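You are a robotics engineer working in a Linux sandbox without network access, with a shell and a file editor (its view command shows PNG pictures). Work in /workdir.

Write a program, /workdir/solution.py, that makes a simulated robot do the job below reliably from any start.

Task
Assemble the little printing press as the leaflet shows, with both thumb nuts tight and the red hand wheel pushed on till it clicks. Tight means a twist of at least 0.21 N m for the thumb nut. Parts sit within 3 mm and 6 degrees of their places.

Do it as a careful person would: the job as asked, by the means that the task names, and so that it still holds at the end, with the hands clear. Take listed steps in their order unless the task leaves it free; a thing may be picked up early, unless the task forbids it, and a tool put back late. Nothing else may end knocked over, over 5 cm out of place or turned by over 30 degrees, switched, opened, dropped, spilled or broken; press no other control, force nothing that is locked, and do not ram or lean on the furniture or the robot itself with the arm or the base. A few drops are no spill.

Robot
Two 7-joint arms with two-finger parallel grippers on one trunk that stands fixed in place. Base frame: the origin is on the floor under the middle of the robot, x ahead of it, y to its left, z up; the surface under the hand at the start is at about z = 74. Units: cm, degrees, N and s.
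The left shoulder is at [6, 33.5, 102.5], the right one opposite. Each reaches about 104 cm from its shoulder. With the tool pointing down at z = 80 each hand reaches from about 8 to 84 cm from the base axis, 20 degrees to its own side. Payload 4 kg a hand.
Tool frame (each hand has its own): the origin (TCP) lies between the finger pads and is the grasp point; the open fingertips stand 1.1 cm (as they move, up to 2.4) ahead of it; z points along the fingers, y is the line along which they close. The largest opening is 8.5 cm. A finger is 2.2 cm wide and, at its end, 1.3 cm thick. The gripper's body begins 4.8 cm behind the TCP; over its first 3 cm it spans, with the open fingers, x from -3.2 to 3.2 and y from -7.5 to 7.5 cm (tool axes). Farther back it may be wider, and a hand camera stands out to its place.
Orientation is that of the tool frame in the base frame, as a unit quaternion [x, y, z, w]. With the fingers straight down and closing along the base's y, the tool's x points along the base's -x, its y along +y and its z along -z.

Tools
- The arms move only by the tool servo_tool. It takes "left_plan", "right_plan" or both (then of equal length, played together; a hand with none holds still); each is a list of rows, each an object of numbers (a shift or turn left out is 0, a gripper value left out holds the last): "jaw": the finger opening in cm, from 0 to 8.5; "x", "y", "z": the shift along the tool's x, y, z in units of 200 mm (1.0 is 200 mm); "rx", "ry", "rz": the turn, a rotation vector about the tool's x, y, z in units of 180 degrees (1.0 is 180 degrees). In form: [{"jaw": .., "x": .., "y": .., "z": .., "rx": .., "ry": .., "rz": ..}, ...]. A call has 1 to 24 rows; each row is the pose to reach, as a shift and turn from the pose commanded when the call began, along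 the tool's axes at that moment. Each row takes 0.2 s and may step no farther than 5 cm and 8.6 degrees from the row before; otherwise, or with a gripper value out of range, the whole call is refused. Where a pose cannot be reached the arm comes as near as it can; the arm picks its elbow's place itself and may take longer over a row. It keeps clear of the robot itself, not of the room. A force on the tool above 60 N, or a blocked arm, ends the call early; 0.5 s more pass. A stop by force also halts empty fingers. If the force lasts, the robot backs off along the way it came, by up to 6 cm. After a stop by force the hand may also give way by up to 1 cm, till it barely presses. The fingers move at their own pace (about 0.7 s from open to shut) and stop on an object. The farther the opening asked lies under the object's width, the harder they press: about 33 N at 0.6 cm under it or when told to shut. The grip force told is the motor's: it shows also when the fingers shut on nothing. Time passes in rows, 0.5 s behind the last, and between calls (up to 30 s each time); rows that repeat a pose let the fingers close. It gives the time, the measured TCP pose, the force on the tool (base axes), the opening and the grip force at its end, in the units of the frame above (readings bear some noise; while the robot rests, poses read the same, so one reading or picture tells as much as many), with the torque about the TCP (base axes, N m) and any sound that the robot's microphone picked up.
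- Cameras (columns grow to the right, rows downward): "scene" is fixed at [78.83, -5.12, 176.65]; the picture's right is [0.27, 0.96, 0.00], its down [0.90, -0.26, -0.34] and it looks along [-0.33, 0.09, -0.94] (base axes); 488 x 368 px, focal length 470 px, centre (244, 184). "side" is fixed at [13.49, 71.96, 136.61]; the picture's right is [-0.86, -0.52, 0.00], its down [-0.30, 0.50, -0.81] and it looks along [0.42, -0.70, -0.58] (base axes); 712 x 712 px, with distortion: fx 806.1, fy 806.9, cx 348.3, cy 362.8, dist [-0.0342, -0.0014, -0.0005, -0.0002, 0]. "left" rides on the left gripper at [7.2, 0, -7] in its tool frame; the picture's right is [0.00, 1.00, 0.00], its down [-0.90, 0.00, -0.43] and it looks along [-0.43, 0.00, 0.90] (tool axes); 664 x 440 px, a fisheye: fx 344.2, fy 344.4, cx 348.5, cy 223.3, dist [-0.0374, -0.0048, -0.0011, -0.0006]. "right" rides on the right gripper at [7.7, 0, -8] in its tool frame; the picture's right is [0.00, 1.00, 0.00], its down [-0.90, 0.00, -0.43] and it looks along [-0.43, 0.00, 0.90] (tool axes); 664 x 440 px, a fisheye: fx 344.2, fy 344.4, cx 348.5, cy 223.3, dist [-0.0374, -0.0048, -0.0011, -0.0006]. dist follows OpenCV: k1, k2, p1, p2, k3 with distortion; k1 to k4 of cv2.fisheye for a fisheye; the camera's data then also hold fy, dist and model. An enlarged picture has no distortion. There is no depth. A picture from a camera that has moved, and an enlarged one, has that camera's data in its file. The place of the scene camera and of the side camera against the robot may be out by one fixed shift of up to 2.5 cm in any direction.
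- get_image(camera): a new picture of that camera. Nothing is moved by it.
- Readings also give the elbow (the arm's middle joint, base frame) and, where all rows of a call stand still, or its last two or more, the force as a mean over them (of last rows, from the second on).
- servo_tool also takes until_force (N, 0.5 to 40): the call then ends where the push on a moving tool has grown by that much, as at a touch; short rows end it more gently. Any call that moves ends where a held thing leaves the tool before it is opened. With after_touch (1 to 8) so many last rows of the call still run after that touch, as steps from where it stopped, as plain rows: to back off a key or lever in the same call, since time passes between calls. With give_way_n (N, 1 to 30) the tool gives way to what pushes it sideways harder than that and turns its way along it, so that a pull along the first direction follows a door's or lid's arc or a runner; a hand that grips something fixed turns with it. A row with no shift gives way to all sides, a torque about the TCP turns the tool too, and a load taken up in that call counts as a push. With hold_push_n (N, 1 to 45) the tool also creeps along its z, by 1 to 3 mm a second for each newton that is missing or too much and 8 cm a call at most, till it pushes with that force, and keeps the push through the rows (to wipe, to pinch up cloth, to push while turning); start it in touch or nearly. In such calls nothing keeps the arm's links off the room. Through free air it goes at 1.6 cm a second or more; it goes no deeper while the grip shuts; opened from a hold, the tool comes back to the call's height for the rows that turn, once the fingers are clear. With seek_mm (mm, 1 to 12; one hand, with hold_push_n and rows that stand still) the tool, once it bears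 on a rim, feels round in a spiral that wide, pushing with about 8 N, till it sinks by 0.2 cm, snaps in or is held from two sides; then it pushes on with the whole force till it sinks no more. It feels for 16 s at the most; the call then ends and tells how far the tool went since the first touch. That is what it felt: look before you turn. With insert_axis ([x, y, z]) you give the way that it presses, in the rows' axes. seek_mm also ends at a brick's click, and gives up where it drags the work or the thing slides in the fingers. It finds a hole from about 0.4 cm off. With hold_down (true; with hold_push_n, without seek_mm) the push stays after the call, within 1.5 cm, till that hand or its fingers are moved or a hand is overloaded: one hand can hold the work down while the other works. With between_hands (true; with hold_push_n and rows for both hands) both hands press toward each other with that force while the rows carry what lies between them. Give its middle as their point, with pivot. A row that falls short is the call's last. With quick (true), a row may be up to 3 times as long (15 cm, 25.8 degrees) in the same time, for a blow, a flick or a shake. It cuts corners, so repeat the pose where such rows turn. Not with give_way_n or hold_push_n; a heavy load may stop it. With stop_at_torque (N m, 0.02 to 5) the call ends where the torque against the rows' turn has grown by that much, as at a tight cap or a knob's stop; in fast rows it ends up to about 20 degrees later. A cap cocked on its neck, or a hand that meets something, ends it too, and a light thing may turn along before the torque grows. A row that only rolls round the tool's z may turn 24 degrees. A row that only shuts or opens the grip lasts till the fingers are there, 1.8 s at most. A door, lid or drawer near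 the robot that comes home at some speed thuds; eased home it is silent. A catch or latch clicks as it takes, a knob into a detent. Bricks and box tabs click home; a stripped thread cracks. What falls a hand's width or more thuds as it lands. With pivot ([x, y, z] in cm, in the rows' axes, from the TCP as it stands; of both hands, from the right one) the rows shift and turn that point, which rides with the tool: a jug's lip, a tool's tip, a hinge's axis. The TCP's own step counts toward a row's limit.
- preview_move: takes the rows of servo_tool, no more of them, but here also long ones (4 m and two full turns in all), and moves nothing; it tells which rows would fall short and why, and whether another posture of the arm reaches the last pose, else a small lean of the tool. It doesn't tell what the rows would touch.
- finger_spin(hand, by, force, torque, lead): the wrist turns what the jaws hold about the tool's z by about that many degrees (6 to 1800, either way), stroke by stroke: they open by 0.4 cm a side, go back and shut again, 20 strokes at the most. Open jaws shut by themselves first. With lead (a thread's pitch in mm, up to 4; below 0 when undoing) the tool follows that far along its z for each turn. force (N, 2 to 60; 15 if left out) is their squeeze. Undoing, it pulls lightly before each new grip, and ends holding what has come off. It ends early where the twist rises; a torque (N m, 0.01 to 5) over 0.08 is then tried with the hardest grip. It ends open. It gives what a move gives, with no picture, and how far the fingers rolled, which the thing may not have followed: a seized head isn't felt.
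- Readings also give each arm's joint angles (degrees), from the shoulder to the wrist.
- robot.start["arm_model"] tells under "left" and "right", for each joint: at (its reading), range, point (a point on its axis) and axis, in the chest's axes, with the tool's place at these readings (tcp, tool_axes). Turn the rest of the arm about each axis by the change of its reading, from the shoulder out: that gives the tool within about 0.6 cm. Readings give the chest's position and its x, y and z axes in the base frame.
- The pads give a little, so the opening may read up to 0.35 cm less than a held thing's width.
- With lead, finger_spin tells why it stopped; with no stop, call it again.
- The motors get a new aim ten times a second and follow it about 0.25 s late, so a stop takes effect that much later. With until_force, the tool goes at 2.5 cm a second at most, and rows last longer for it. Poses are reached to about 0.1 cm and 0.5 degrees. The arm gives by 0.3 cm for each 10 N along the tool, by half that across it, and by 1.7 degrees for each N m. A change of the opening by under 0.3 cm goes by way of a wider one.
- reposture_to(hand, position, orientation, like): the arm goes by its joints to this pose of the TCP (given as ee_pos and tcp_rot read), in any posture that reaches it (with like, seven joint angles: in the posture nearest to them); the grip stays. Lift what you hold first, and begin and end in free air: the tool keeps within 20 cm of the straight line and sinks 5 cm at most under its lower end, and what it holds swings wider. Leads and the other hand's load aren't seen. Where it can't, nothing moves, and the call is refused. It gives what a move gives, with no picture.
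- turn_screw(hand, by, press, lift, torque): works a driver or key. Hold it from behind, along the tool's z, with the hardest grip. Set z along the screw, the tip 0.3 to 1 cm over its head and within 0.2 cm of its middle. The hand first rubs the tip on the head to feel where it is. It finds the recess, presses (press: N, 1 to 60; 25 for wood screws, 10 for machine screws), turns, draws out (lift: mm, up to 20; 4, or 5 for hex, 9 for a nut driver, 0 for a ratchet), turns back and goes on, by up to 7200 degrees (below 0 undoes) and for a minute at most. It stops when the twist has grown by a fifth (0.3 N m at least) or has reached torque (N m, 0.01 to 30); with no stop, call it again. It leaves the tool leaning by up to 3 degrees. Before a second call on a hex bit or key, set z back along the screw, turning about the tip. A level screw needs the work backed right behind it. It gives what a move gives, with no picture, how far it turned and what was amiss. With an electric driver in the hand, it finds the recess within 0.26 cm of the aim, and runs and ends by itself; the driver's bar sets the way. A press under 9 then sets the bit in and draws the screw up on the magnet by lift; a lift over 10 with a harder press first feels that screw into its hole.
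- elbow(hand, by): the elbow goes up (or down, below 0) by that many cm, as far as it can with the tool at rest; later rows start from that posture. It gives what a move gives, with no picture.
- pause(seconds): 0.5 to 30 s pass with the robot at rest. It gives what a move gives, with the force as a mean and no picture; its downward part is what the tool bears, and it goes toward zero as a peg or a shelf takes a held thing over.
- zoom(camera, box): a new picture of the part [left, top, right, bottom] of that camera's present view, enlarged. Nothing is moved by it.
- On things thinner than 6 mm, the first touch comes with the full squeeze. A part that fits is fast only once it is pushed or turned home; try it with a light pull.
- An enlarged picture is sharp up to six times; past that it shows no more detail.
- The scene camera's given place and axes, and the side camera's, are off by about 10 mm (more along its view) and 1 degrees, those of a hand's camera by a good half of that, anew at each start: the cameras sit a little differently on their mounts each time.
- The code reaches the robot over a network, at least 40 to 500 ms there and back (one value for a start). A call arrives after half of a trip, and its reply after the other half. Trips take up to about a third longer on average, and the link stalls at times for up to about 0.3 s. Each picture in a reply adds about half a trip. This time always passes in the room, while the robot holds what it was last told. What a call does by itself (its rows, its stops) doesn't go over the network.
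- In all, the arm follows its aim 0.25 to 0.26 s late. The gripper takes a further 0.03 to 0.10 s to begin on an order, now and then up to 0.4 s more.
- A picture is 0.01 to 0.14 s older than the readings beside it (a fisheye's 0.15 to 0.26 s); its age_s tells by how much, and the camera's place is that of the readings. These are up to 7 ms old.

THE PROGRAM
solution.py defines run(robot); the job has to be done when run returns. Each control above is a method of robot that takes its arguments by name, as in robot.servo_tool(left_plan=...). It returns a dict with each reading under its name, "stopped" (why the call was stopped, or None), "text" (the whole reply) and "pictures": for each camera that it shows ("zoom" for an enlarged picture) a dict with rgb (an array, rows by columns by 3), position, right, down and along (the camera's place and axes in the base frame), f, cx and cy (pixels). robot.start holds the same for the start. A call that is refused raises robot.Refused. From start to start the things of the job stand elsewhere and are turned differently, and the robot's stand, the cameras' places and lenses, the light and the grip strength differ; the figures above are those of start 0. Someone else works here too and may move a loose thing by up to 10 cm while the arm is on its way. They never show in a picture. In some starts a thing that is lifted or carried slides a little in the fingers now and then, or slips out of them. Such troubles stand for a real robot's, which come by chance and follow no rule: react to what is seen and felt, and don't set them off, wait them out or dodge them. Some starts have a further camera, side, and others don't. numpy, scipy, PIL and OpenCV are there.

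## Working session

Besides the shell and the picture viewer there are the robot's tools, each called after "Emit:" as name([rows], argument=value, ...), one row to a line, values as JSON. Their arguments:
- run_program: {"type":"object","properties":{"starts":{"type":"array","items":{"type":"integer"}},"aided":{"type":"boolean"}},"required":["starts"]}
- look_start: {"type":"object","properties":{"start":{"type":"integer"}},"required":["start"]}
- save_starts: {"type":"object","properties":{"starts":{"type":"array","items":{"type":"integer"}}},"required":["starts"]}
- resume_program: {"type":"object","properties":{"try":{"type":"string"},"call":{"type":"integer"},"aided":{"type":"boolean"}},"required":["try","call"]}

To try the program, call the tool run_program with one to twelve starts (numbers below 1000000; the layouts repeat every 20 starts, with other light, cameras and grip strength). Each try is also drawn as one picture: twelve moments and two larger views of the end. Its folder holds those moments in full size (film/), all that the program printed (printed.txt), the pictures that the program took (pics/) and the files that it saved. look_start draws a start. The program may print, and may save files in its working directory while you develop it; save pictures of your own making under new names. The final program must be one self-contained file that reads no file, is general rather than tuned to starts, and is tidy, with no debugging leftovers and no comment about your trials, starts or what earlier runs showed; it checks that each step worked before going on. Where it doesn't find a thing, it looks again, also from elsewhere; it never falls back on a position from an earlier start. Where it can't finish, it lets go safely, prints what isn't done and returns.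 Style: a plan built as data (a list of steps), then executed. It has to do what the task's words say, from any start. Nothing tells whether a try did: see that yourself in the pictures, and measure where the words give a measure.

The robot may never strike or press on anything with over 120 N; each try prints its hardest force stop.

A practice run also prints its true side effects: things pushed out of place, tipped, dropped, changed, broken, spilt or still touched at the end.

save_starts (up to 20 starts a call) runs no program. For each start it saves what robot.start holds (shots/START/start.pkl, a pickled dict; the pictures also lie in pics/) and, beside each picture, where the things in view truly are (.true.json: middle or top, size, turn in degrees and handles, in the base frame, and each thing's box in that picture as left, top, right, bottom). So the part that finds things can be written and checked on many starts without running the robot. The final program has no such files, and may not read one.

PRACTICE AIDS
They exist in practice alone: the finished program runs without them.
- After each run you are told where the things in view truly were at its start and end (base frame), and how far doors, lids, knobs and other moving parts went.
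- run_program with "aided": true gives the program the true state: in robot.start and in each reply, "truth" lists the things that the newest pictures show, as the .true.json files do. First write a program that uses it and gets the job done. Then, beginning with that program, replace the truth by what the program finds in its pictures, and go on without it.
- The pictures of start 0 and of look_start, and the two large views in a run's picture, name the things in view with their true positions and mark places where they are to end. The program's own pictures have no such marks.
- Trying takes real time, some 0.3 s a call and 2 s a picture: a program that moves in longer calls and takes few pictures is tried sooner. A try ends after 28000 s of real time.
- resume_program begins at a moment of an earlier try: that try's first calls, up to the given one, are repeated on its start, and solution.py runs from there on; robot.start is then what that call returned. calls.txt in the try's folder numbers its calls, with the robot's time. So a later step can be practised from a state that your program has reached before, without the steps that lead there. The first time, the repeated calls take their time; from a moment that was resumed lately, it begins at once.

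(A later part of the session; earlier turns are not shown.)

```bash
cd /workdir; cat src/f_job.py
```

```text
# ----------------------------------------------------------------------------------------- the job

SPARE_OPENING, LET_GO_OPENING = 1.4, 1.0
ATTEMPTS = 10
IN_PLACE, IN_LINE = 0.25, 4.5
THREAD_PITCH, TIGHTENING_TWIST = 1.25, 0.3
SLIDES = sorted(product((0, -0.4, 0.4), (0, 0.3, 0.6, 1.0), (0, -7, 7), (0, -8, 8)),
                key=lambda slide: norm(np.divide(slide, (0.3, 0.5, 6, 6))))[:40]


@dataclass
class Step:
    words: str
    part: Part
    seat: np.ndarray            # the part's place, in the axes of what carries it
    entry: float                # how far before that place it first meets the press
    action: str = "set_in"      # how it is put there ...
    finish: str = "confirm"     # ... and what is done once it has been let go
    enough: float = IN_PLACE    # how near to its place it must be for that
    carrier: Part = None        # the part that carries it, if not the frame
    way_in: tuple = (0, 0, -1)


@dataclass
class Hold:
    """A part in the fingers, with its pose in the tool's axes."""
    part: Part
    arm: Arm
    width: float
    inside: np.ndarray
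    chances: int                # how many more times seating it may be tried with this hold

    @property
    def pose(self):
        return self.arm.pose @ self.inside

    @property
    def load(self):
        return apply(self.inside, np.r_[self.part.shape.points, self.part.shape.corners])


class Assembler(Bench):
    """Fetches the parts and fits them."""

    def __init__(self, robot):
        super().__init__(robot)
        self.refused = robot.Refused
        self.hold = self.last_seen = None
        self.blocked = []

    def seat(self, step):
        carriers = [T for part, T in self.seated if part is step.carrier]
        return self.frame @ (carriers[0] if carriers else np.eye(4)) @ step.seat

    def way_in(self, step):
        return self.frame[:3, :3] @ step.way_in

    def before(self, step, distance):
        """The shift that goes back by this distance along the step's way in."""
        return pose(-distance * self.way_in(step))

    def remaining(self, step, T):
        """How far a part at this pose has still to go; infinite unless it lies on its way in."""
        offset = (self.seat(step) - T)[:3, 3]
        left = max(0.0, offset @ self.way_in(step))
        astray = norm(offset - left * self.way_in(step))
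        return left if astray < IN_PLACE and step.part.skew(T, self.seat(step)) < IN_LINE else np.inf

    def fits(self, tool, width, spare, above=0.1, beside=0.1):
        """Whether the hand has room at a pose, shut on a part and opened from it."""
        return all(self.terrain.clears(apply(tool, hand_points(min(8.5, opening))), above, beside)
                   for opening in (width, width + spare))

    def seatings(self, step, inside, width, leeway=0.0):
        """The part's twin places that the hand can serve with the part held like this."""
        for twin in step.part.equals:
            seat = self.seat(step) @ twin
            tool = seat @ inv(inside)
            if tilt(-tool[:3, 2]) < 46 and self.fits(shift(z=leeway) @ tool, width, LET_GO_OPENING, 0.05, 0.05):
                yield seat

    def resting(self, part, tool, inside, width, spot):
        """How far from upright, and in what pose, the hand could lay a part down at a spot: the best
        of its flat sides, or else just as it is held."""
        ups = {tuple(apply(twin, up).round(6)) for twin in part.twins for up in (UP, *part.sides)}
        options = []
        for up in np.array([*ups, (tool @ inside)[2, :3]]):
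            T = pose(spot - UP * (part.shape.corners @ up).min()) @ aligning(up, UP)
            lean, as_held = tilt(-(T @ inv(inside))[:3, 2]), tuple(up) not in ups
            if as_held or (lean < 52 and self.fits(T @ inv(inside), width, LET_GO_OPENING, 0.03, 0.0)):
                wrong = min(tilt((T @ twin)[:3, 2]) for twin in part.equals)
                options.append((wrong + 8 * as_held + lean / 20, T))
        return min(options, key=lambda option: option[0])

    def grasps(self, step, found):
        """The ways of taking a part, the best first: those that can seat it, then those that right it."""
        part, options, spans = found.part, [], []
        for grip in part.grips + part.rough_grips(found.pose):
            fingers = np.vstack([apply(T, FINGER.points[::3]) for spare in (0.6, SPARE_OPENING)
                                 for T in finger_poses(min(8.5, grip.width + spare))])
            for hand, cost in grip.hands():
                tool = found.pose @ hand
                lean = tilt(-tool[:3, 2])
                if lean > 52 or not self.fits(tool, grip.width, SPARE_OPENING):
                    continue
                seat = next(self.seatings(step, inv(hand), grip.width), None) if grip in part.grips else None
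                if seat is not None:
                    cost += tilt(-(seat @ hand)[:3, 2]) / 6
                else:
                    cost += 25 + self.resting(part, tool, inv(hand), grip.width, apply(self.board, (0, 29, 0)))[0] / 2
                cost += lean / 12 + sum(20 for other in self.blocked if apart(tool, other) < 1.2 and
                                        abs(tool[:3, 1] @ other[:3, 1]) > 0.9)
                options.append((cost, tool, grip, seat is not None))
                spans.append(apply(tool, fingers))
        if not options:
            return []
        spans = np.array(spans)
        crowded = cluttered(spans, found.wholes, self.board) & (spans[..., 2] < self.board[2, 3] + 6.5)
        crowding = crowded.sum(1)
        costs = [option[0] for option in options] + 0.5 * crowding + 3 * np.maximum(crowding - 5, 0)
        note("grasps", len(options), np.sort(costs)[:8], crowding[np.argsort(costs)[:8]]) #DBG
        return [options[k][1:] for k in np.argsort(costs)]

    def pick(self, step, found):
        """Takes a part up and measures it in the fingers."""
        part, arm = found.part, found.arm
        for tool, grip, final in self.grasps(step, found):
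            opening, hand = min(8.5, grip.width + SPARE_OPENING), inv(found.pose) @ tool
            start = tool @ shift(z=-4)
            way = self.terrain.clears(apply(start, hand_points(opening)), 0.1, 0.1) and self.way(arm, start, opening)
            load = apply(inv(hand), part.shape.corners)
            hovers = (self.before(step, step.entry + 1) @ seat @ hand for seat in self.seatings(step, inv(hand), grip.width))
            if way and (not final or any(self.way(arm, hover, grip.width, load, (start, way[1])) for hover in hovers)):
                break
        else:
            raise Setback(f"there is no way to grasp the {part.name}")
        note("grasp", arm.name, tool[:3, 3], heading(tool @ DOWN), tilt(-tool[:3, 2]), grip.width, final) #DBG
        arm.travel(way[0], opening)
        arm.settle(start, 0.12)
        view = arm.look(found.pose[:3, 3], part.shape.radius + 1, self.press)
        T = part.unrolled(fit(part.shape, found.pose, found.views + [view], (0.15, 0.08, 0.06)), found.pose)
        note("again", (T - found.pose)[:3, 3], support(part.shape, T, [view])) #DBG
        if support(part.shape, T, [view], 0.08) < 0.35:
            self.last_seen = None
            self.forget(part, found.pose)
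            self.recent.append(arm.look(settled=True))
            raise Setback(f"the {part.name} has moved")
        tool = T @ hand
        try:
            arm.travel([route(arm.pose, tool @ shift(z=-1.2), 0.5)], until_force=5)
            arm.travel([route(arm.pose, tool, 0.25)], until_force=5)
            arm.set_jaw(0)
            note("shut", (inv(tool) @ arm.pose)[:3, 3], arm.gap, arm.reading("ft_force")) #DBG
            if abs(arm.gap - grip.width) > grip.slack:
                raise Setback(f"the fingers did not close on the {part.name}")
        except Setback:
            self.blocked.append(tool)
            arm.set_jaw(opening)
            arm.move(start)
            raise
        inside = inv(arm.pose) @ T
        inside = shift(y=-apply(inside, grip.centre)[1]) @ inside
        self.hold = Hold(part, arm, grip.width if final else arm.gap, inside, 2 if final else 0)
        self.forget(part, T)
        away = self.before(step, 3) if self.remaining(step, T) < step.entry else shift(z=3)
        arm.travel([route(arm.pose, away @ arm.pose, 0.5)], until_force=12)
        self.measure_hold()

    def measure_hold(self, radius=0.0):
        """Measures where the part lies in the fingers, in which it may have slid; gives the picture."""
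        hold = self.hold
        part, arm = hold.part, hold.arm
        view = arm.look(hold.pose[:3, 3], max(radius, part.shape.radius + 1.2))
        best = None, -1.0
        for slide in SLIDES:
            moved = shift(slide[0], 0, slide[1]) @ pose(hold.inside[:3, 3]) @ turn("y", slide[2]) @ turn("x", slide[3])
            T = fit(part.shape, view.tool @ moved @ pose(axes=hold.inside[:3, :3]), [view],
                    (0.3, 0.2, 0.12, 0.08, 0.05, 0.05), (0.3, 0.3, 1, 3, 1, 3), view.tool[:3, :3])
            best = max(best, (T, support(part.shape, T, [view], 0.04) - 0.04 * any(slide)), key=lambda pair: pair[1])
            if best[1] > 0.8:
                break
        inside = part.unrolled(inv(view.tool) @ best[0], hold.inside)
        note("in hand", inside[:3, 3], "moved", (inside - hold.inside)[:3, 3], np.degrees(rotvec(inside @ inv(hold.inside))), best[1], arm.gap) #DBG
        if best[1] < 0.3:
            hold.chances = 0
            raise Setback(f"the {part.name} cannot be made out in the fingers")
        hold.inside = inside
        view.blockers.append((part.shape, best[0]))
        return view

    def bring(self, step):
        """Carries the held part to just before its place; gives the tool's pose for having it seated."""
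        hold = self.hold
        arm = hold.arm
        self.use(arm)
        for seat in sorted(self.seatings(step, hold.inside, hold.width, 0.15), key=lambda seat: angle(seat, hold.pose)):
            hover = self.before(step, step.entry + 1) @ seat @ inv(hold.inside)
            way = self.way(arm, hover, hold.width, hold.load)
            if way:
                break
        else:
            hold.chances = 0
            raise Setback(f"the {hold.part.name} cannot be seated as it is held")
        twin = inv(self.seat(step)) @ seat
        arm.travel(way[0][:2])
        arm.travel([route(arm.pose, hover, 0.5)], until_force=8)
        view = self.measure_hold(7.0)
        view.blockers += self.press[1:]
        if not self.refit_frame(view):
            hold.chances += 1
            self.find_frame(next(other for other in self.arms if other is not arm))
            raise Setback("the press frame has been moved")
        return self.seat(step) @ twin @ inv(hold.inside)

    def feed(self, step, tool, enough):
        """Moves the held part in under a force guard, feeling for the way where it catches, until it
        is no farther than enough from its place."""
        arm, way_in = self.hold.arm, self.way_in(step)
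        arm.settle(self.before(step, step.entry + 0.7) @ tool, 0.1)
        arm.settle(self.before(step, step.entry + 0.25) @ tool)
        note("entry", (arm.pose - self.before(step, step.entry + 0.25) @ tool)[:3, 3], angle(arm.pose, tool), arm.joints) #DBG
        for force in (4, 8, 0, 8, 0):
            if force:
                if (tool - arm.pose)[:3, 3] @ way_in < 1.2 or not arm.move(self.before(step, 0.7) @ tool, 0.16, until_force=force)["stopped"]:
                    reply = arm.move(self.before(step, -0.4) @ tool, 0.08, until_force=force)
            else:
                reply = arm.servo([{}] * 3, hold_push_n=10, seek_mm=3, insert_axis=(way_in @ arm.pose[:3, :3]).tolist())
                tool = pose((arm.pose - tool)[:3, 3] - (arm.pose - tool)[:3, 3] @ way_in * way_in) @ tool
                note(reply["text"]) #DBG
            left = (tool - arm.pose)[:3, 3] @ way_in
            note("fed", force, left, (arm.pose - tool)[:3, 3], arm.reading("ft_force"), arm.readings.get("heard")) #DBG
            if left < enough:
                return
        arm.move(self.before(step, step.entry + 1) @ tool, 0.5)
        raise Setback(f"the {step.part.name} caught on its way in")

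    def let_go(self, rise=3.0):
        """Opens the fingers and draws them back; gives the pose in which the part was left."""
        hold, self.hold = self.hold, None
        left_at = hold.pose
        self.last_seen = left_at[:3, 3]
        hold.arm.set_jaw(hold.width + LET_GO_OPENING)
        hold.arm.travel([route(hold.arm.pose, hold.arm.pose @ shift(z=-rise), 1.0)])
        return left_at

    def set_in(self, step):
        self.feed(step, self.bring(step), step.enough - 0.03)
        return self.let_go()

    def push_on(self, step):
        """Pushes the wheel on to its journal until it clicks."""
        arm, tool = self.hold.arm, self.bring(step)
        arm.sounds.clear()
        self.feed(step, tool, 0.6)
        for force in (6, 10, 14):
            if not arm.sounds:
                arm.move(self.before(step, -0.3) @ tool, 0.08, until_force=force)
                note("push", force, (arm.pose - tool)[:3, 3], arm.reading("ft_force"), arm.sounds) #DBG
        if not arm.sounds:
            arm.move(self.before(step, step.entry + 1) @ tool, 0.3)
            raise Setback("the hand wheel did not click")
        return self.let_go(4.5)

    def confirm(self, step, arm, T):
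        """Checks by eye that a part left at about this pose sits in its place, and takes it into the press."""
        part, seat = step.part, self.seat(step)
        view = arm.look(seat[:3, 3], part.shape.radius + 1, self.press)
        expected = min((seat @ twin for twin in part.equals), key=lambda twin: angle(twin, T))
        guess = pose(seat[:3, 3], (T if part.axle == "z" else expected)[:3, :3])
        T = fit(part.shape, guess, [view], (0.3, 0.2, 0.12, 0.08), (1, 1, 5, 10, 10, 1))
        score = support(part.shape, T, [view], 0.07)
        note("confirm", part.name, (T - seat)[:3, 3], part.skew(T, seat), score) #DBG
        if score < 0.45 or self.remaining(step, T) > IN_PLACE:
            self.find_frame(arm)
            raise Setback(f"the {part.name} does not sit in its place")
        self.seated.append((part, inv(self.frame) @ pose(np.r_[T[:2, 3], seat[2, 3]], expected[:3, :3])))
        self.remap()

    def tighten(self, step, arm, T):
        """Runs a nut that stands on its stud down until it is tight."""
        width = step.part.grips[0].width
        centre = np.r_[self.seat(step)[:2, 3], T[2, 3] - 0.2 + fingertip(width)]
        yaws = sorted(heading(T) + np.arange(0, 360, 30), key=lambda yaw: angle(turn("z", yaw) @ DOWN, arm.pose))
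        for yaw in yaws:
            grasp = pose(centre) @ turn("z", yaw) @ DOWN
            way = self.way(arm, shift(z=2.5) @ grasp, width + SPARE_OPENING)
            if way:
                break
        else:
            raise Setback("the thumb nut is out of reach")
        arm.travel(way[0], width + SPARE_OPENING)
        try:
            arm.travel([route(arm.pose, grasp, 0.4)], until_force=5)
            arm.settle(grasp, 0.07)
            for _ in range(6):
                reply = arm.command("finger_spin", hand=arm.name, by=1080, lead=THREAD_PITCH, torque=TIGHTENING_TWIST)
                note("spun", arm.pose[:3, 3], reply.get("fingers rolled"), arm.reading("ft_force"), arm.joints, reply["stopped"], reply.get("heard")) #DBG
                if reply["stopped"] and self.holds_fast(arm, width):
                    break
            else:
                raise Setback("the thumb nut does not come tight")
        finally:
            arm.set_jaw(width + SPARE_OPENING)
            arm.move(shift(z=3) @ arm.pose)
        self.confirm(step, arm, arm.pose @ DOWN)

    def holds_fast(self, arm, width):
        """Twists the nut between the open fingers in small steps; tells whether it withstands the twist."""
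        arm.roll(-30, rows=5)
        arm.set_jaw(0)
        if abs(arm.gap - width) > 0.35:
            raise Setback("the thumb nut is not on its stud")
        twists = []
        while len(twists) < 16 and sum(twist > 0.9 * TIGHTENING_TWIST for twist in twists) < 2:
            arm.roll(2)
            twists.append(arm.reading("torque")[2])
        note("twists", twists, arm.gap, arm.sounds) #DBG
        arm.set_jaw(width + SPARE_OPENING)
        return sum(twist > 0.9 * TIGHTENING_TWIST for twist in twists) >= 2

    def lay_down(self):
        """Lays the held part on a free spot of the board, as nearly upright as the hand allows."""
        hold = self.hold
        part, arm = hold.part, hold.arm
        self.use(arm)
        views = self.recent + self.survey
        ring = np.vstack([lathe([(0.3, r)], sides=int(6 * r) + 1) for r in np.arange(0.0, part.shape.radius + 3.5, 1.0)])
        spots = apply(self.board, box(np.arange(-6, 15, 2), np.arange(-32, 33, 2), [0]))
        spots = spots[[self.terrain.clears(spot + ring) for spot in spots]]
        costs = 300 * cluttered(spots[:, None] + ring, views, self.board).mean(1) + 0.2 * norm(spots - hold.pose[:3, 3], axis=1)
        for spot in spots[np.argsort(costs)[:30]]:
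            rest = self.resting(part, arm.pose, hold.inside, hold.width, spot)[1]
            for yaw in heading(hold.pose @ inv(rest)) + np.array([0, 45, -45, 90, -90, 180]):
                tool = pose(spot) @ turn("z", yaw) @ pose(-spot) @ rest @ inv(hold.inside)
                way = self.fits(shift(z=0.5) @ tool, hold.width, LET_GO_OPENING) and \
                    self.way(arm, shift(z=2) @ tool, hold.width, hold.load)
                if way:
                    arm.travel(way[0])
                    arm.move(shift(z=-0.5) @ tool, 0.12, until_force=4)
                    note("laid", hold.pose[:3, 3], (arm.pose - tool)[:3, 3]) #DBG
                    return self.let_go()
        raise Setback(f"there is no room to lay the {part.name} down")

    def attempt(self, step):
        """Takes a step on from wherever it stands; tells whether it is done."""
        if self.hold and self.hold.arm.gap < 0.5:
            lost, self.hold = self.hold.pose[:3, 3], None
            self.last_seen = np.r_[lost[:2], max(self.levels(lost)) + 1]
            self.survey, self.recent = [], []
        if not self.hold:
            found = self.locate(step.part, self.last_seen)
            self.last_seen = found.pose[:3, 3]
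            if self.remaining(step, found.pose) < step.enough:
                getattr(self, step.finish)(step, found.arm, found.pose)
                return True
            self.pick(step, found)
        if not self.hold.chances:
            self.lay_down()
            return False
        self.hold.chances -= 1
        arm = self.hold.arm
        getattr(self, step.finish)(step, arm, getattr(self, step.action)(step))
        return True

    def carry_out(self, step):
        """Does one step, trying again after each setback."""
        self.last_seen, self.blocked = None, []
        for _ in range(ATTEMPTS):
            try:
                if self.attempt(step):
                    return
            except (Setback, self.refused) as setback:
                print(f"{step.words}: {setback}")
                note("SETBACK", setback, [arm.pose[:3, 3] for arm in self.arms if arm is self.active]) #DBG
                self.arms[0].command("pause", seconds=1)
        raise DeadEnd("it did not work in several tries")

    def stand_clear(self):
        """Puts down what is still held and takes the hands away."""
        if self.hold:
            self.lay_down()
        if self.active:
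            self.park(self.active)


PLAN = [
    Step("lay the steel roller in the lower slots", STEEL_ROLLER, shift(z=2.7), 8.0),
    Step("lay the bed on the steel roller", PRESS_BED, shift(z=4.7), 0.4),
    Step("set the fern block in the bed", FERN_BLOCK, shift(0, -5.61, 0.8), 0.45, carrier=PRESS_BED),
    Step("lay the rubber roller in the upper slots", RUBBER_ROLLER, shift(z=7.6), 3.0),
    Step("slide the far bearing in", BRASS_BEARING, shift(4.21, 0, 9.0), 1.65),
    Step("slide the near bearing in", BRASS_BEARING, shift(-4.21, 0, 9.0), 1.65),
    Step("set the top plate on the studs", TOP_PLATE, shift(z=10.35), 2.5),
    Step("screw the far thumb nut tight", THUMB_NUT, shift(4.2, 2, 11.7), 1.5, finish="tighten", enough=1.15),
    Step("screw the near thumb nut tight", THUMB_NUT, shift(-4.2, -2, 11.7), 1.5, finish="tighten", enough=1.15),
    Step("push the hand wheel on", HAND_WHEEL, shift(-7.1, 0, 7.6), 1.9, "push_on", way_in=(1, 0, 0)),
]


def run(robot):
    assembler, left = Assembler(robot), list(PLAN)
    try:
        assembler.prepare()
        while left:
            note("STEP", left[0].words) #DBG
            assembler.carry_out(left[0])
            left.pop(0)
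            assembler.stand_clear()
    except (Setback, DeadEnd, robot.Refused) as setback:
        print(f"Giving up: {setback}")
    try:
        assembler.stand_clear()
    except (Setback, robot.Refused) as setback:
        print(f"The hands could not be taken away: {setback}")
    print("Not done: " + "; ".join(step.words for step in left) if left else "The press is assembled.")
```

```bash
cd /workdir; cat src/a_geo.py src/b_view.py
```

```text
"""Assembles the little printing press as its leaflet shows.

The hand cameras are calibrated on the press frame. Each part is then found by colour, measured by
fitting its edges, picked up, measured again in the fingers, set in under a force guard and checked.
Poses are 4 x 4 matrices; units are cm, degrees, N and N m.
"""
from dataclasses import dataclass
from functools import lru_cache
from itertools import product

import cv2
import numpy as np
from scipy.spatial import ConvexHull
from scipy.spatial.transform import Rotation

inv, norm = np.linalg.inv, np.linalg.norm
X, Y, UP = np.eye(3)


class Setback(Exception):
    """A step did not work out this time."""


class DeadEnd(Exception):
    """Trying again will not help."""


# ---------------------------------------------------------------------------------------- geometry

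def pose(position=(0, 0, 0), axes=np.eye(3)):
    T = np.eye(4)
    T[:3, :3], T[:3, 3] = axes, position
    return T


def shift(x=0.0, y=0.0, z=0.0):
    return pose((x, y, z))


def spin(vector):
    return cv2.Rodrigues(np.asarray(vector, float))[0]


def turn(axis, degrees):
    return pose(axes=spin(np.eye(3)["xyz".index(axis)] * np.radians(degrees)))


def rotvec(axes):
    return Rotation.from_matrix(axes[:3, :3]).as_rotvec()


def angle(a, b):
    """The angle between the orientations of two poses."""
    return np.degrees(np.arccos(np.clip(((a[:3, :3] * b[:3, :3]).sum() - 1) / 2, -1, 1)))


def heading(T):
    """The turn about the vertical that is contained in a rotation."""
    x, y, z, w = Rotation.from_matrix(T[:3, :3]).as_quat()
    return (np.degrees(2 * np.arctan2(z, w)) + 180) % 360 - 180


def tilt(direction):
    """How far a direction leans from straight up."""
    return np.degrees(np.arccos(np.clip(direction[2], -1, 1)))


def aligning(source, target):
    """The least turn that takes one direction into another."""
    return pose(axes=Rotation.align_vectors([target], [source])[0].as_matrix())


def apart(a, b):
    return norm(a[:3, 3] - b[:3, 3])


def apply(T, points):
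    return np.asarray(points, float) @ T[:3, :3].T + T[:3, 3]


def unit(vectors):
    return vectors / np.maximum(norm(vectors, axis=-1, keepdims=True), 1e-9)


def box(xs, ys, zs):
    return np.array(list(product(xs, ys, zs)), float)


def prism(xs, outline):
    return np.array([(x, y, z) for x in xs for y, z in outline], float)


def lathe(profile, axis="z", centre=(0, 0, 0), sides=36):
    a = (np.arange(sides) + 0.5) * 2 * np.pi / sides
    points = np.vstack([np.c_[r * np.cos(a), r * np.sin(a), np.full(sides, h)] for h, r in profile])
    return np.roll(points, "xyz".index(axis) + 1, axis=1) + centre


def oblong(xs, ys, z):
    return box(xs, ys, [z])[[0, 1, 3, 2]]


class Shape:
    """A body of convex pieces, with sample points along its edges and along marks on its faces."""

    def __init__(self, pieces, marks=(), spacing=0.2):
        self.pieces, self.corners, self.planes = pieces, np.vstack(pieces), []
        self.radius = norm(self.corners, axis=1).max()
        edges = []
        for corners in pieces:
            hull = ConvexHull(corners)
            self.planes.append(np.unique(hull.equations.round(5), axis=0))
            normals = hull.equations[:, :3]
            edges += [(*corners[np.delete(hull.simplices[i], c)], normals[i], normals[j])
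                      for (i, c), j in np.ndenumerate(hull.neighbors)
                      if j > i and normals[i] @ normals[j] < 0.9999]
        samples = self._sampled(edges, spacing)
        points, _, first, second = samples
        buried = self.holds(points + 0.02 * first - 0.004 * second)
        buried |= self.holds(points + 0.02 * second - 0.004 * first)
        samples = samples[:, ~buried]
        for loop, normal in marks:
            lines = [(a, b, normal, normal) for a, b in zip(loop, np.roll(loop, -1, 0))]
            samples = np.concatenate([samples, self._sampled(lines, spacing)], axis=1)
        self.points, self.tangents, self.first, self.second = samples
        bend = (self.first * self.second).sum(1)
        self.sharp = (bend < 0.6) | (bend > 0.9999)

    @staticmethod
    def _sampled(edges, spacing):
        rows = []
        for a, b, first, second in edges:
            count = max(1, round(norm(b - a) / spacing))
            along = unit(b - a)
            rows += [(a + (b - a) * (i + 0.5) / count, along, first, second) for i in range(count)]
        return np.array(rows, float).transpose(1, 0, 2)

    def holds(self, points):
        return np.any([(points @ p[:, :3].T + p[:, 3]).max(1) < 0 for p in self.planes], axis=0)

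    def entries(self, origins, directions, margin=0.0):
        """How many of its lengths each ray runs until it enters the body; infinite for a miss."""
        nearest = np.full(len(origins), np.inf)
        for planes in self.planes:
            outside = origins @ planes[:, :3].T + planes[:, 3] - margin
            rate = directions @ planes[:, :3].T
            crossing = -outside / np.where(rate == 0, 1e-12, rate)
            enter = np.where(rate < 0, crossing, 0).max(1).clip(0)
            leave = np.where(rate >= 0, crossing, np.inf).min(1)
            nearest = np.minimum(nearest, np.where(enter < leave, enter, np.inf))
        return nearest

    def hides(self, eye, points, margin=-0.012):
        return self.entries(points, eye - points, margin) < 1

    def visible(self, eye):
        """Which edge samples an eye sees as outline or as a sharp edge."""
        sight = eye - self.points
        a, b = (sight * self.first).sum(1), (sight * self.second).sum(1)
        index = np.flatnonzero((a * b < 0) | (self.sharp & (a > 0) & (b > 0)))
        return index[~self.hides(eye, self.points[index])]


# ------------------------------------------------------------------------------------------ vision

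def to_pixels(lens, points):
    """Projects points given in the camera's own axes."""
    x, y, z = np.moveaxis(points, -1, 0)
    if lens.get("model") == "fisheye":
        r = np.maximum(np.hypot(x, y), 1e-9)
        theta = np.minimum(np.arctan2(r, z), 1.4)
        gain = theta * np.polyval([*lens["dist"][::-1], 1], theta ** 2) / r
    else:
        gain = 1 / np.maximum(z, 1e-3)
    return np.stack([lens["cx"] - 0.5 + lens["f"] * x * gain,
                     lens["cy"] - 0.5 + lens.get("fy", lens["f"]) * y * gain], axis=-1)


def camera_pose(picture):
    axes = np.c_[picture["right"], picture["down"], picture["along"]]
    return pose(picture["position"], Rotation.from_matrix(axes).as_matrix())


def sample(image, pixels):
    pixels = pixels.astype(np.float32)
    return cv2.remap(image, pixels[..., 0], pixels[..., 1], cv2.INTER_LINEAR,
                     borderMode=cv2.BORDER_REPLICATE)


class View:
    """A hand camera's picture, the tool's pose at that time and the bodies that may hide things."""

    def __init__(self, picture, arm, tool, blockers):
        self.picture, self.arm, self.tool, self.blockers = picture, arm, tool, blockers
        self.rgb = cv2.GaussianBlur(picture["rgb"].astype(np.float32), (0, 0), 0.9)
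        self.tone = np.sqrt(self.rgb / 255 + 0.02)
        self.size = np.array(self.rgb.shape[1::-1])

    @property
    def camera(self):
        return self.tool @ self.arm.mount

    @property
    def eye(self):
        return self.camera[:3, 3]

    def project(self, points):
        return to_pixels(self.picture, apply(inv(self.camera), points))

    def scale(self, point):
        """Pixels per cm at a point."""
        return self.picture["f"] / norm(point - self.eye)

    def frames(self, points):
        pixels = self.project(points)
        return ((pixels > 5) & (pixels < self.size - 6)).all(-1)

    def sees(self, points, margin=0.0):
        free = self.frames(points)
        for shape, T in self.blockers:
            free &= ~shape.hides(apply(inv(T), self.eye), apply(inv(T), points), margin)
        return free

    def edges(self, shape, T, reach):
        """For the shape's visible edge samples: where they are, the way across each edge, how far
        that way the picture's own edge lies, and how clear it is."""
        index = shape.visible(apply(inv(T), self.eye))
        index = index[self.sees(apply(T, shape.points[index]))]
        if not len(index):
            return np.zeros((0, 3)), np.zeros((0, 3)), np.zeros(0), np.zeros(0)
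        points, tangents = apply(T, shape.points[index]), shape.tangents[index] @ T[:3, :3].T
        across = unit(np.cross(points - self.eye, tangents))
        pixels = self.project(points)
        along = unit(self.project(points + 0.01 * tangents) - pixels)
        normal = along[:, ::-1] * [1, -1]
        scale = ((self.project(points + 0.01 * across) - pixels) * normal).sum(1) / 0.01
        span = max(1.5, reach * np.abs(scale).mean())
        steps = np.arange(-np.ceil(span) - 2, np.ceil(span) + 2.1, 0.5)
        lines = pixels[:, None] + steps[:, None] * normal[:, None]
        profile = sum(sample(self.tone, lines + side * along[:, None]) for side in (-1.5, 0, 1.5)) / 3
        slope = norm(profile[:, 2:] - profile[:, :-2], axis=2)
        before, here, after, steps = slope[:, :-2], slope[:, 1:-1], slope[:, 2:], steps[2:-2]
        merit = np.minimum(here, 0.1 + 0.2 * here) * np.exp(-0.7 * (steps / span) ** 2)
        merit *= (here >= after) & (here > before)
        best = np.arange(len(index)), merit.argmax(1)
        curve = np.minimum(before[best] - 2 * here[best] + after[best], -1e-6)
        offset = steps[best[1]] + 0.25 * (before[best] - after[best]) / curve
        return points, across, offset / scale, np.clip(here[best] / 0.04, 0, 1) * (merit[best] > 0)


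def fit(shape, T, views, reaches, stiffness=0.0, axes=np.eye(3), calibrate=False):
    """Moves a shape until its edges lie on those in the views. The stiffness holds its shifts and
    turns along the given axes back; with calibrate, the camera's mount is fitted along with it."""
    count = 12 if calibrate else 6
    hold = np.r_[np.broadcast_to(stiffness, 6), np.zeros(count - 6)]
    moved = np.zeros(count)
    for reach in reaches:
        rows, offsets, weights = [], [], []
        for view in views:
            points, across, offset, clarity = view.edges(shape, T, reach)
            row = [across @ axes, np.cross(points - T[:3, 3], across) @ axes]
            if calibrate:
                own = view.camera[:3, :3]
                row += [-across @ own, -np.cross(points - view.eye, across) @ own]
            rows.append(np.hstack(row))
            offsets.append(offset)
            weights.append(clarity)
        J, offset, clarity = np.vstack(rows), np.hstack(offsets), np.hstack(weights)
        step = np.zeros(count)
        for power in (1, 1, 2, 2, 2):
            weight = clarity / (1 + ((offset - J @ step) / (0.3 * reach)) ** 2) ** power
            step = np.linalg.solve(J.T @ (J * weight[:, None]) + np.diag(hold + 0.05),
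                                   J.T @ (weight * offset) - hold * moved)
        moved += step
        T = pose(T[:3, 3] + axes @ step[:3], spin(axes @ step[3:6]) @ T[:3, :3])
        if calibrate:
            views[0].arm.mount = views[0].arm.mount @ pose(step[6:9], spin(step[9:]))
    return T


def support(shape, T, views, tolerance=0.05):
    """The share of a shape's visible edges that the pictures bear out."""
    found = [view.edges(shape, T, 2 * tolerance)[2:] for view in views]
    offset, clarity = np.hstack(found)
    return (np.minimum(2 * clarity, 1) * np.exp(-(offset / tolerance) ** 2)).sum() / max(len(offset), 25)


def is_deep_green(rgb):
    return (rgb[..., 1] + 8 > 1.13 * (rgb[..., 0] + 8)) & (rgb[..., 1] > 25)


def board_colour(view, frame):
    """The colour that the beige board under the press frame has in this picture."""
    around = box(np.arange(-11, 19.1), np.arange(-38, 38.1), [0])
    around = apply(frame, around[(np.abs(around[:, 0]) > 7) | (np.abs(around[:, 1]) > 10.5)])
    colours = sample(view.rgb, view.project(around)[None])[0]
    colours = colours[view.sees(around) & ~is_deep_green(colours)]
    return np.median(colours if len(colours) > 30 else view.rgb.reshape(-1, 3), axis=0)


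def coloured(rgb, board, name):
    """Which pixels have the named colour, judged against the board's to allow for the light."""
    red, green, blue = np.moveaxis(np.log((rgb + 8) / (board + 8)), -1, 0)
    return COLOURS[name](green, green - red, blue - green)


COLOURS = {
    "ground": lambda light, greener, bluer: (np.abs(light + 0.15) < 0.6) & (np.abs(bluer + 0.03) < 0.13) & (greener < 0.07) & (greener > -0.33),
    "green": lambda light, greener, bluer: greener - 0.4 * np.abs(bluer) > 0.08,
    "yellow": lambda light, greener, bluer: (bluer < -0.24) & (greener > -0.55),
    "red": lambda light, greener, bluer: (greener < -0.4) & (bluer > -0.15),
    "black": lambda light, greener, bluer: (light < -0.5) & (bluer > 0.06) & (np.abs(greener - 0.05) < 0.12),
    "white": lambda light, greener, bluer: (light > -0.05) & (bluer > 0.085),
    "grey": lambda light, greener, bluer: (light > -0.9) & (bluer > 0.085) & (np.abs(greener - 0.07) < 0.1),
}


def hull_measures(pixels):
    moments = cv2.moments(cv2.convexHull(pixels.astype(np.float32)))
    return np.array([moments["m10"], moments["m01"]]) / moments["m00"], moments["m00"]


def frame_in(view, T):
    """The press frame's pose from one enlarged picture, beginning with its green silhouette."""
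    green = coloured(view.rgb, board_colour(view, T), "green").astype(np.uint8)
    green = cv2.morphologyEx(green, cv2.MORPH_OPEN, np.ones((7, 7)))
    outlines = cv2.findContours(green, cv2.RETR_EXTERNAL, cv2.CHAIN_APPROX_NONE)[0]
    if not outlines:
        return T, 0.0
    middle, area = hull_measures(max(outlines, key=cv2.contourArea)[:, 0])
    casting = FRAME.corners[FRAME.corners[:, 2] < 9.9]
    best = T, 0.0
    for yaw in (0, 8, -8, 18, -18, 30, -30, 45, -45):
        guess = T @ turn("z", yaw)
        for _ in range(6):
            drawn, drawn_area = hull_measures(view.project(apply(guess, casting)))
            centre = apply(inv(view.camera), apply(guess, (0, 0, 3)))
            slide = np.r_[(middle - drawn) * centre[2] / view.picture["f"], 0]
            step = (centre + slide) * np.clip(np.sqrt(drawn_area / area), 0.9, 1.1) - centre
            guess = pose(view.camera[:3, :3] @ step) @ guess
        guess = fit(FRAME, guess, [view], (0.6, 0.5, 0.4), (0, 0, 0, 3e4, 3e4, 0))
        guess = fit(FRAME, guess, [view], (0.3, 0.2, 0.12, 0.08))
        best = max(best, (guess, support(FRAME, guess, [view], 0.07)), key=lambda pair: pair[1])
        if best[1] > 0.6:
            break
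    return best


class Plan:
    """A level grid over part of the table, onto which pictures are laid."""

    def __init__(self, centre, half_sizes, cell):
        self.cell = cell
        offsets = [cell * np.arange(-round(half / cell), round(half / cell) + 1) for half in half_sizes]
        self.points = np.dstack(np.meshgrid(*offsets, [0.0], indexing="ij")) + centre
        self.shape = self.points.shape[:2]

    def laid(self, view, image):
        return sample(image.astype(np.float32), view.project(self.points))

    def seen(self, view, bodies=()):
        """Which cells a picture shows, leaving out the silhouettes of its blockers and of the bodies."""
        hidden, origin = np.zeros(self.shape, np.uint8), self.points[0, 0]
        for shape, T in view.blockers + list(bodies):
            for corners in shape.pieces:
                rays = apply(T, corners) - view.eye
                spots = view.eye + rays * (origin[2] - view.eye[2]) / np.minimum(rays[:, 2:], -0.5)
                cells = np.rint((spots - origin)[:, 1::-1] / self.cell).astype(np.int32)
                cv2.fillConvexPoly(hidden, cv2.convexHull(cells), 1)
        return view.frames(self.points) & (cv2.dilate(hidden, np.ones((3, 3))) == 0)

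    def share(self, image, yaw, outer, inner=(0, 0), ahead=0.0):
        """The mean of a map over a turned rectangle, less an inner one, round every cell."""
        count = int(np.ceil((norm(outer) / 2 + abs(ahead)) / self.cell))
        x, y = np.mgrid[-count:count + 1, -count:count + 1] * self.cell
        c, s = np.cos(np.radians(yaw)), np.sin(np.radians(yaw))
        along, across = 2 * np.abs(c * x + s * y - ahead), 2 * np.abs(c * y - s * x)
        kernel = (along <= outer[0]) & (across <= outer[1]) & ~((along < inner[0]) & (across < inner[1]))
        return cv2.filter2D(image, -1, kernel / kernel.sum(), borderType=cv2.BORDER_CONSTANT)

    def peaks(self, scores, least, spacing):
        """The best places of a map, best first."""
        scores, found = scores.copy(), []
        while scores.max() > least and len(found) < 6:
            found.append((scores.max(), self.points[np.unravel_index(scores.argmax(), self.shape)]))
            scores[norm(self.points - found[-1][1], axis=2) < spacing] = 0
        return found


def sightings(part, views, plan, frame, bodies):
    """Where patches of the part's colour and size show in whole pictures, the likeliest first."""
    best = np.zeros(plan.shape)
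    patch = np.array(part.patch)
    for view in views:
        usable, board = plan.seen(view, bodies), board_colour(view, frame)
        own, ground = (plan.laid(view, coloured(view.rgb, board, name)) * usable for name in (part.colour, "ground"))
        ground = np.maximum(ground, 0.6 * ~usable).astype(np.float32)
        steepness = unit(view.eye - plan.points)[..., 2]
        for yaw in range(0, 180, 15) if patch[0] != patch[1] else (0,):
            inside = plan.share(own, yaw, patch)
            alike, bare = (plan.share(image, yaw, patch + 5, patch + 2.4) for image in (own, ground))
            best = np.maximum(best, (inside - 2 * alike) * (0.3 + 0.7 * bare) * (0.4 + 0.6 * steepness))
    return [place for _, place in plan.peaks(best, 0.2, 0.5 * patch[0] + 1.2)]


def frame_among(views, plan):
    """The press frame's rough pose: the patch of deep green that is as large as its base."""
    seen = [plan.seen(view) for view in views]
    green = sum(plan.laid(view, is_deep_green(view.rgb)) * mask for view, mask in zip(views, seen))
    green = (green / np.maximum(sum(seen), 1)).astype(np.float32)
    found = []
    for yaw in range(-90, 90, 3):
        scores = plan.share(green, yaw, (12, 19)) - plan.share(green, yaw, (16, 23), (12, 19))
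        found += [(score, shift(*place[:2], BOARD_LEVEL) @ turn("z", yaw)) for score, place in plan.peaks(scores, 0.35, 200)]
    return max(found, key=lambda pair: pair[0], default=(0, None))[1]


def leaflet_in(views, plan, frame):
    """The pose of the leaflet's foot: a long white strip with bare ground before it and beside it."""
    white = np.max([plan.laid(view, coloured(view.rgb, board_colour(view, frame), "white")) * plan.seen(view)
                    for view in views], axis=0)
    found = []
    for yaw in heading(frame) + np.arange(-12, 13, 2):
        scores = plan.share(white, yaw, (1.5, 42), ahead=0.75) - plan.share(white, yaw, (1.5, 42), ahead=-1.0)
        scores -= 0.3 * plan.share(white, yaw, (1.5, 48), (2, 43), ahead=0.75)
        found += [(score, pose(place) @ turn("z", yaw)) for score, place in plan.peaks(scores, 0.55, 100)]
    return max(found, key=lambda pair: pair[0], default=(0, None))[1]


def edge_responses(image):
    """For eight directions, how near each cell lies to an edge across that direction."""
    dx, dy = np.gradient(image, axis=(0, 1))
    slopes = [norm(np.cos(a) * dx + np.sin(a) * dy, axis=2) for a in np.arange(8) * np.pi / 8]
    maps = []
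    for k, slope in enumerate(slopes):
        edge = np.clip((slope - 1.5 * slopes[k - 4]) / 0.035, 0, 1).astype(np.float32)
        maps.append(np.maximum.reduce([weight * cv2.dilate(edge, np.ones((size, size)))
                                       for size, weight in ((1, 1.0), (3, 0.85), (5, 0.45))]))
    return np.array(maps) - 0.5 * np.mean(maps, axis=0)


def search(shape, views, centre, guesses, scope):
    """Slides each guess (axes, and heights to try) over a level plane round the centre; gives the
    poses that match the pictures' edges best."""
    cell = max(0.08, shape.radius / 45)
    plan = Plan(centre, [1.3 * shape.radius + scope + 1.5] * 2, cell)
    maps = [edge_responses(plan.laid(view, cv2.GaussianBlur(view.tone, (0, 0), 0.4 * cell * view.scale(centre))))
            for view in views]
    slides = np.array(list(product(range(-int(scope / cell), int(scope / cell) + 1, 2), repeat=2)))
    flat_slides = slides[:, 0] * plan.shape[1] + slides[:, 1]
    ranked = []
    for axes, heights in guesses:
        outlines = []
        for view in views:
            index = shape.visible(axes.T @ (view.eye - centre))
            index = index[np.linspace(0, len(index) - 1, 70).astype(int)]
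            outlines.append((shape.points[index] @ axes.T, shape.tangents[index] @ axes.T))
        for height in heights:
            place, scores = np.r_[centre[:2], height], 0.0
            for view, responses, (points, tangents) in zip(views, maps, outlines):
                rays = points + place - view.eye
                spots = view.eye + rays * (centre[2] - view.eye[2]) / rays[:, 2:]
                cells = np.rint((spots - plan.points[0, 0])[:, :2] / cell).astype(int)
                across = np.cross(rays, tangents)
                bins = np.rint(np.arctan2(across[:, 1], across[:, 0]) * 8 / np.pi).astype(int) % 8
                flat = (bins * plan.shape[0] + cells[:, 0]) * plan.shape[1] + cells[:, 1]
                scores = scores + responses.take(flat[:, None] + flat_slides, mode="clip").mean(0)
            ranked.append((scores.max(), pose(place + np.r_[slides[scores.argmax()] * cell, 0], axes)))
    return [T for _, T in sorted(ranked, key=lambda pair: -pair[0])]


def likeness(part, T, views):
    """How well the pictures bear a part out at a pose, by its edges and its colour."""
    body = part.shape.pieces[0]
    inner = apply(T, 0.4 * body.mean(0) + 0.6 * body)
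    shares = []
    for view in views:
        board = view.arm.board * np.median(view.rgb[::8, ::8, 1]) / view.arm.board[1]
        colours = sample(view.rgb, view.project(np.r_[inner, (inner + T[:3, 3]) / 2])[None])
        shares.append(np.any([coloured(colours, board, name) for name in part.hues], axis=0).mean())
    return support(part.shape, T, views) * min(1.0, 0.4 + 1.5 * np.mean(shares))


def identify(part, views, centre, levels, scope):
    """Finds a part near the centre, resting on one of the levels: upright, on another side, or aslant.
    Gives its pose and how well that is borne out."""
    best = None, -1.0
    for ups in part.attitudes():
        guesses = []
        for up in ups:
            heights = np.array(levels) - (part.shape.corners @ up).min()
            guesses += [((turn("z", yaw) @ aligning(up, UP))[:3, :3], heights) for yaw in part.yaws(up)]
        for T in search(part.shape, views, centre, guesses, scope)[:8]:
            T = fit(part.shape, T, views, (0.35, 0.25), (0, 0, 0, 20, 20, 0))
            T = fit(part.shape, T, views, (0.2, 0.12, 0.08, 0.06))
            best = max(best, (T, likeness(part, T, views)), key=lambda pair: pair[1])
        for T in best[0] @ np.array(HALF_TURNS):
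            T = fit(part.shape, T, views, (0.3, 0.3, 0.2, 0.2, 0.12, 0.08, 0.06))
            best = max(best, (T, likeness(part, T, views)), key=lambda pair: pair[1])
        if best[1] > part.sure:
            break
    return part.righted(best[0], views), best[1]


def cluttered(points, views, frame):
    """Which of some sets of points may lie inside something: no picture shows bare ground behind them."""
    seen = np.array([view.sees(points.reshape(-1, 3), 0.15).reshape(points.shape[:2]) for view in views])
    bare = np.array([coloured(sample(view.rgb, view.project(points)), board_colour(view, frame), "ground")
                     for view in views])
    return seen.any(0) & ~(seen & bare).any(0)
```

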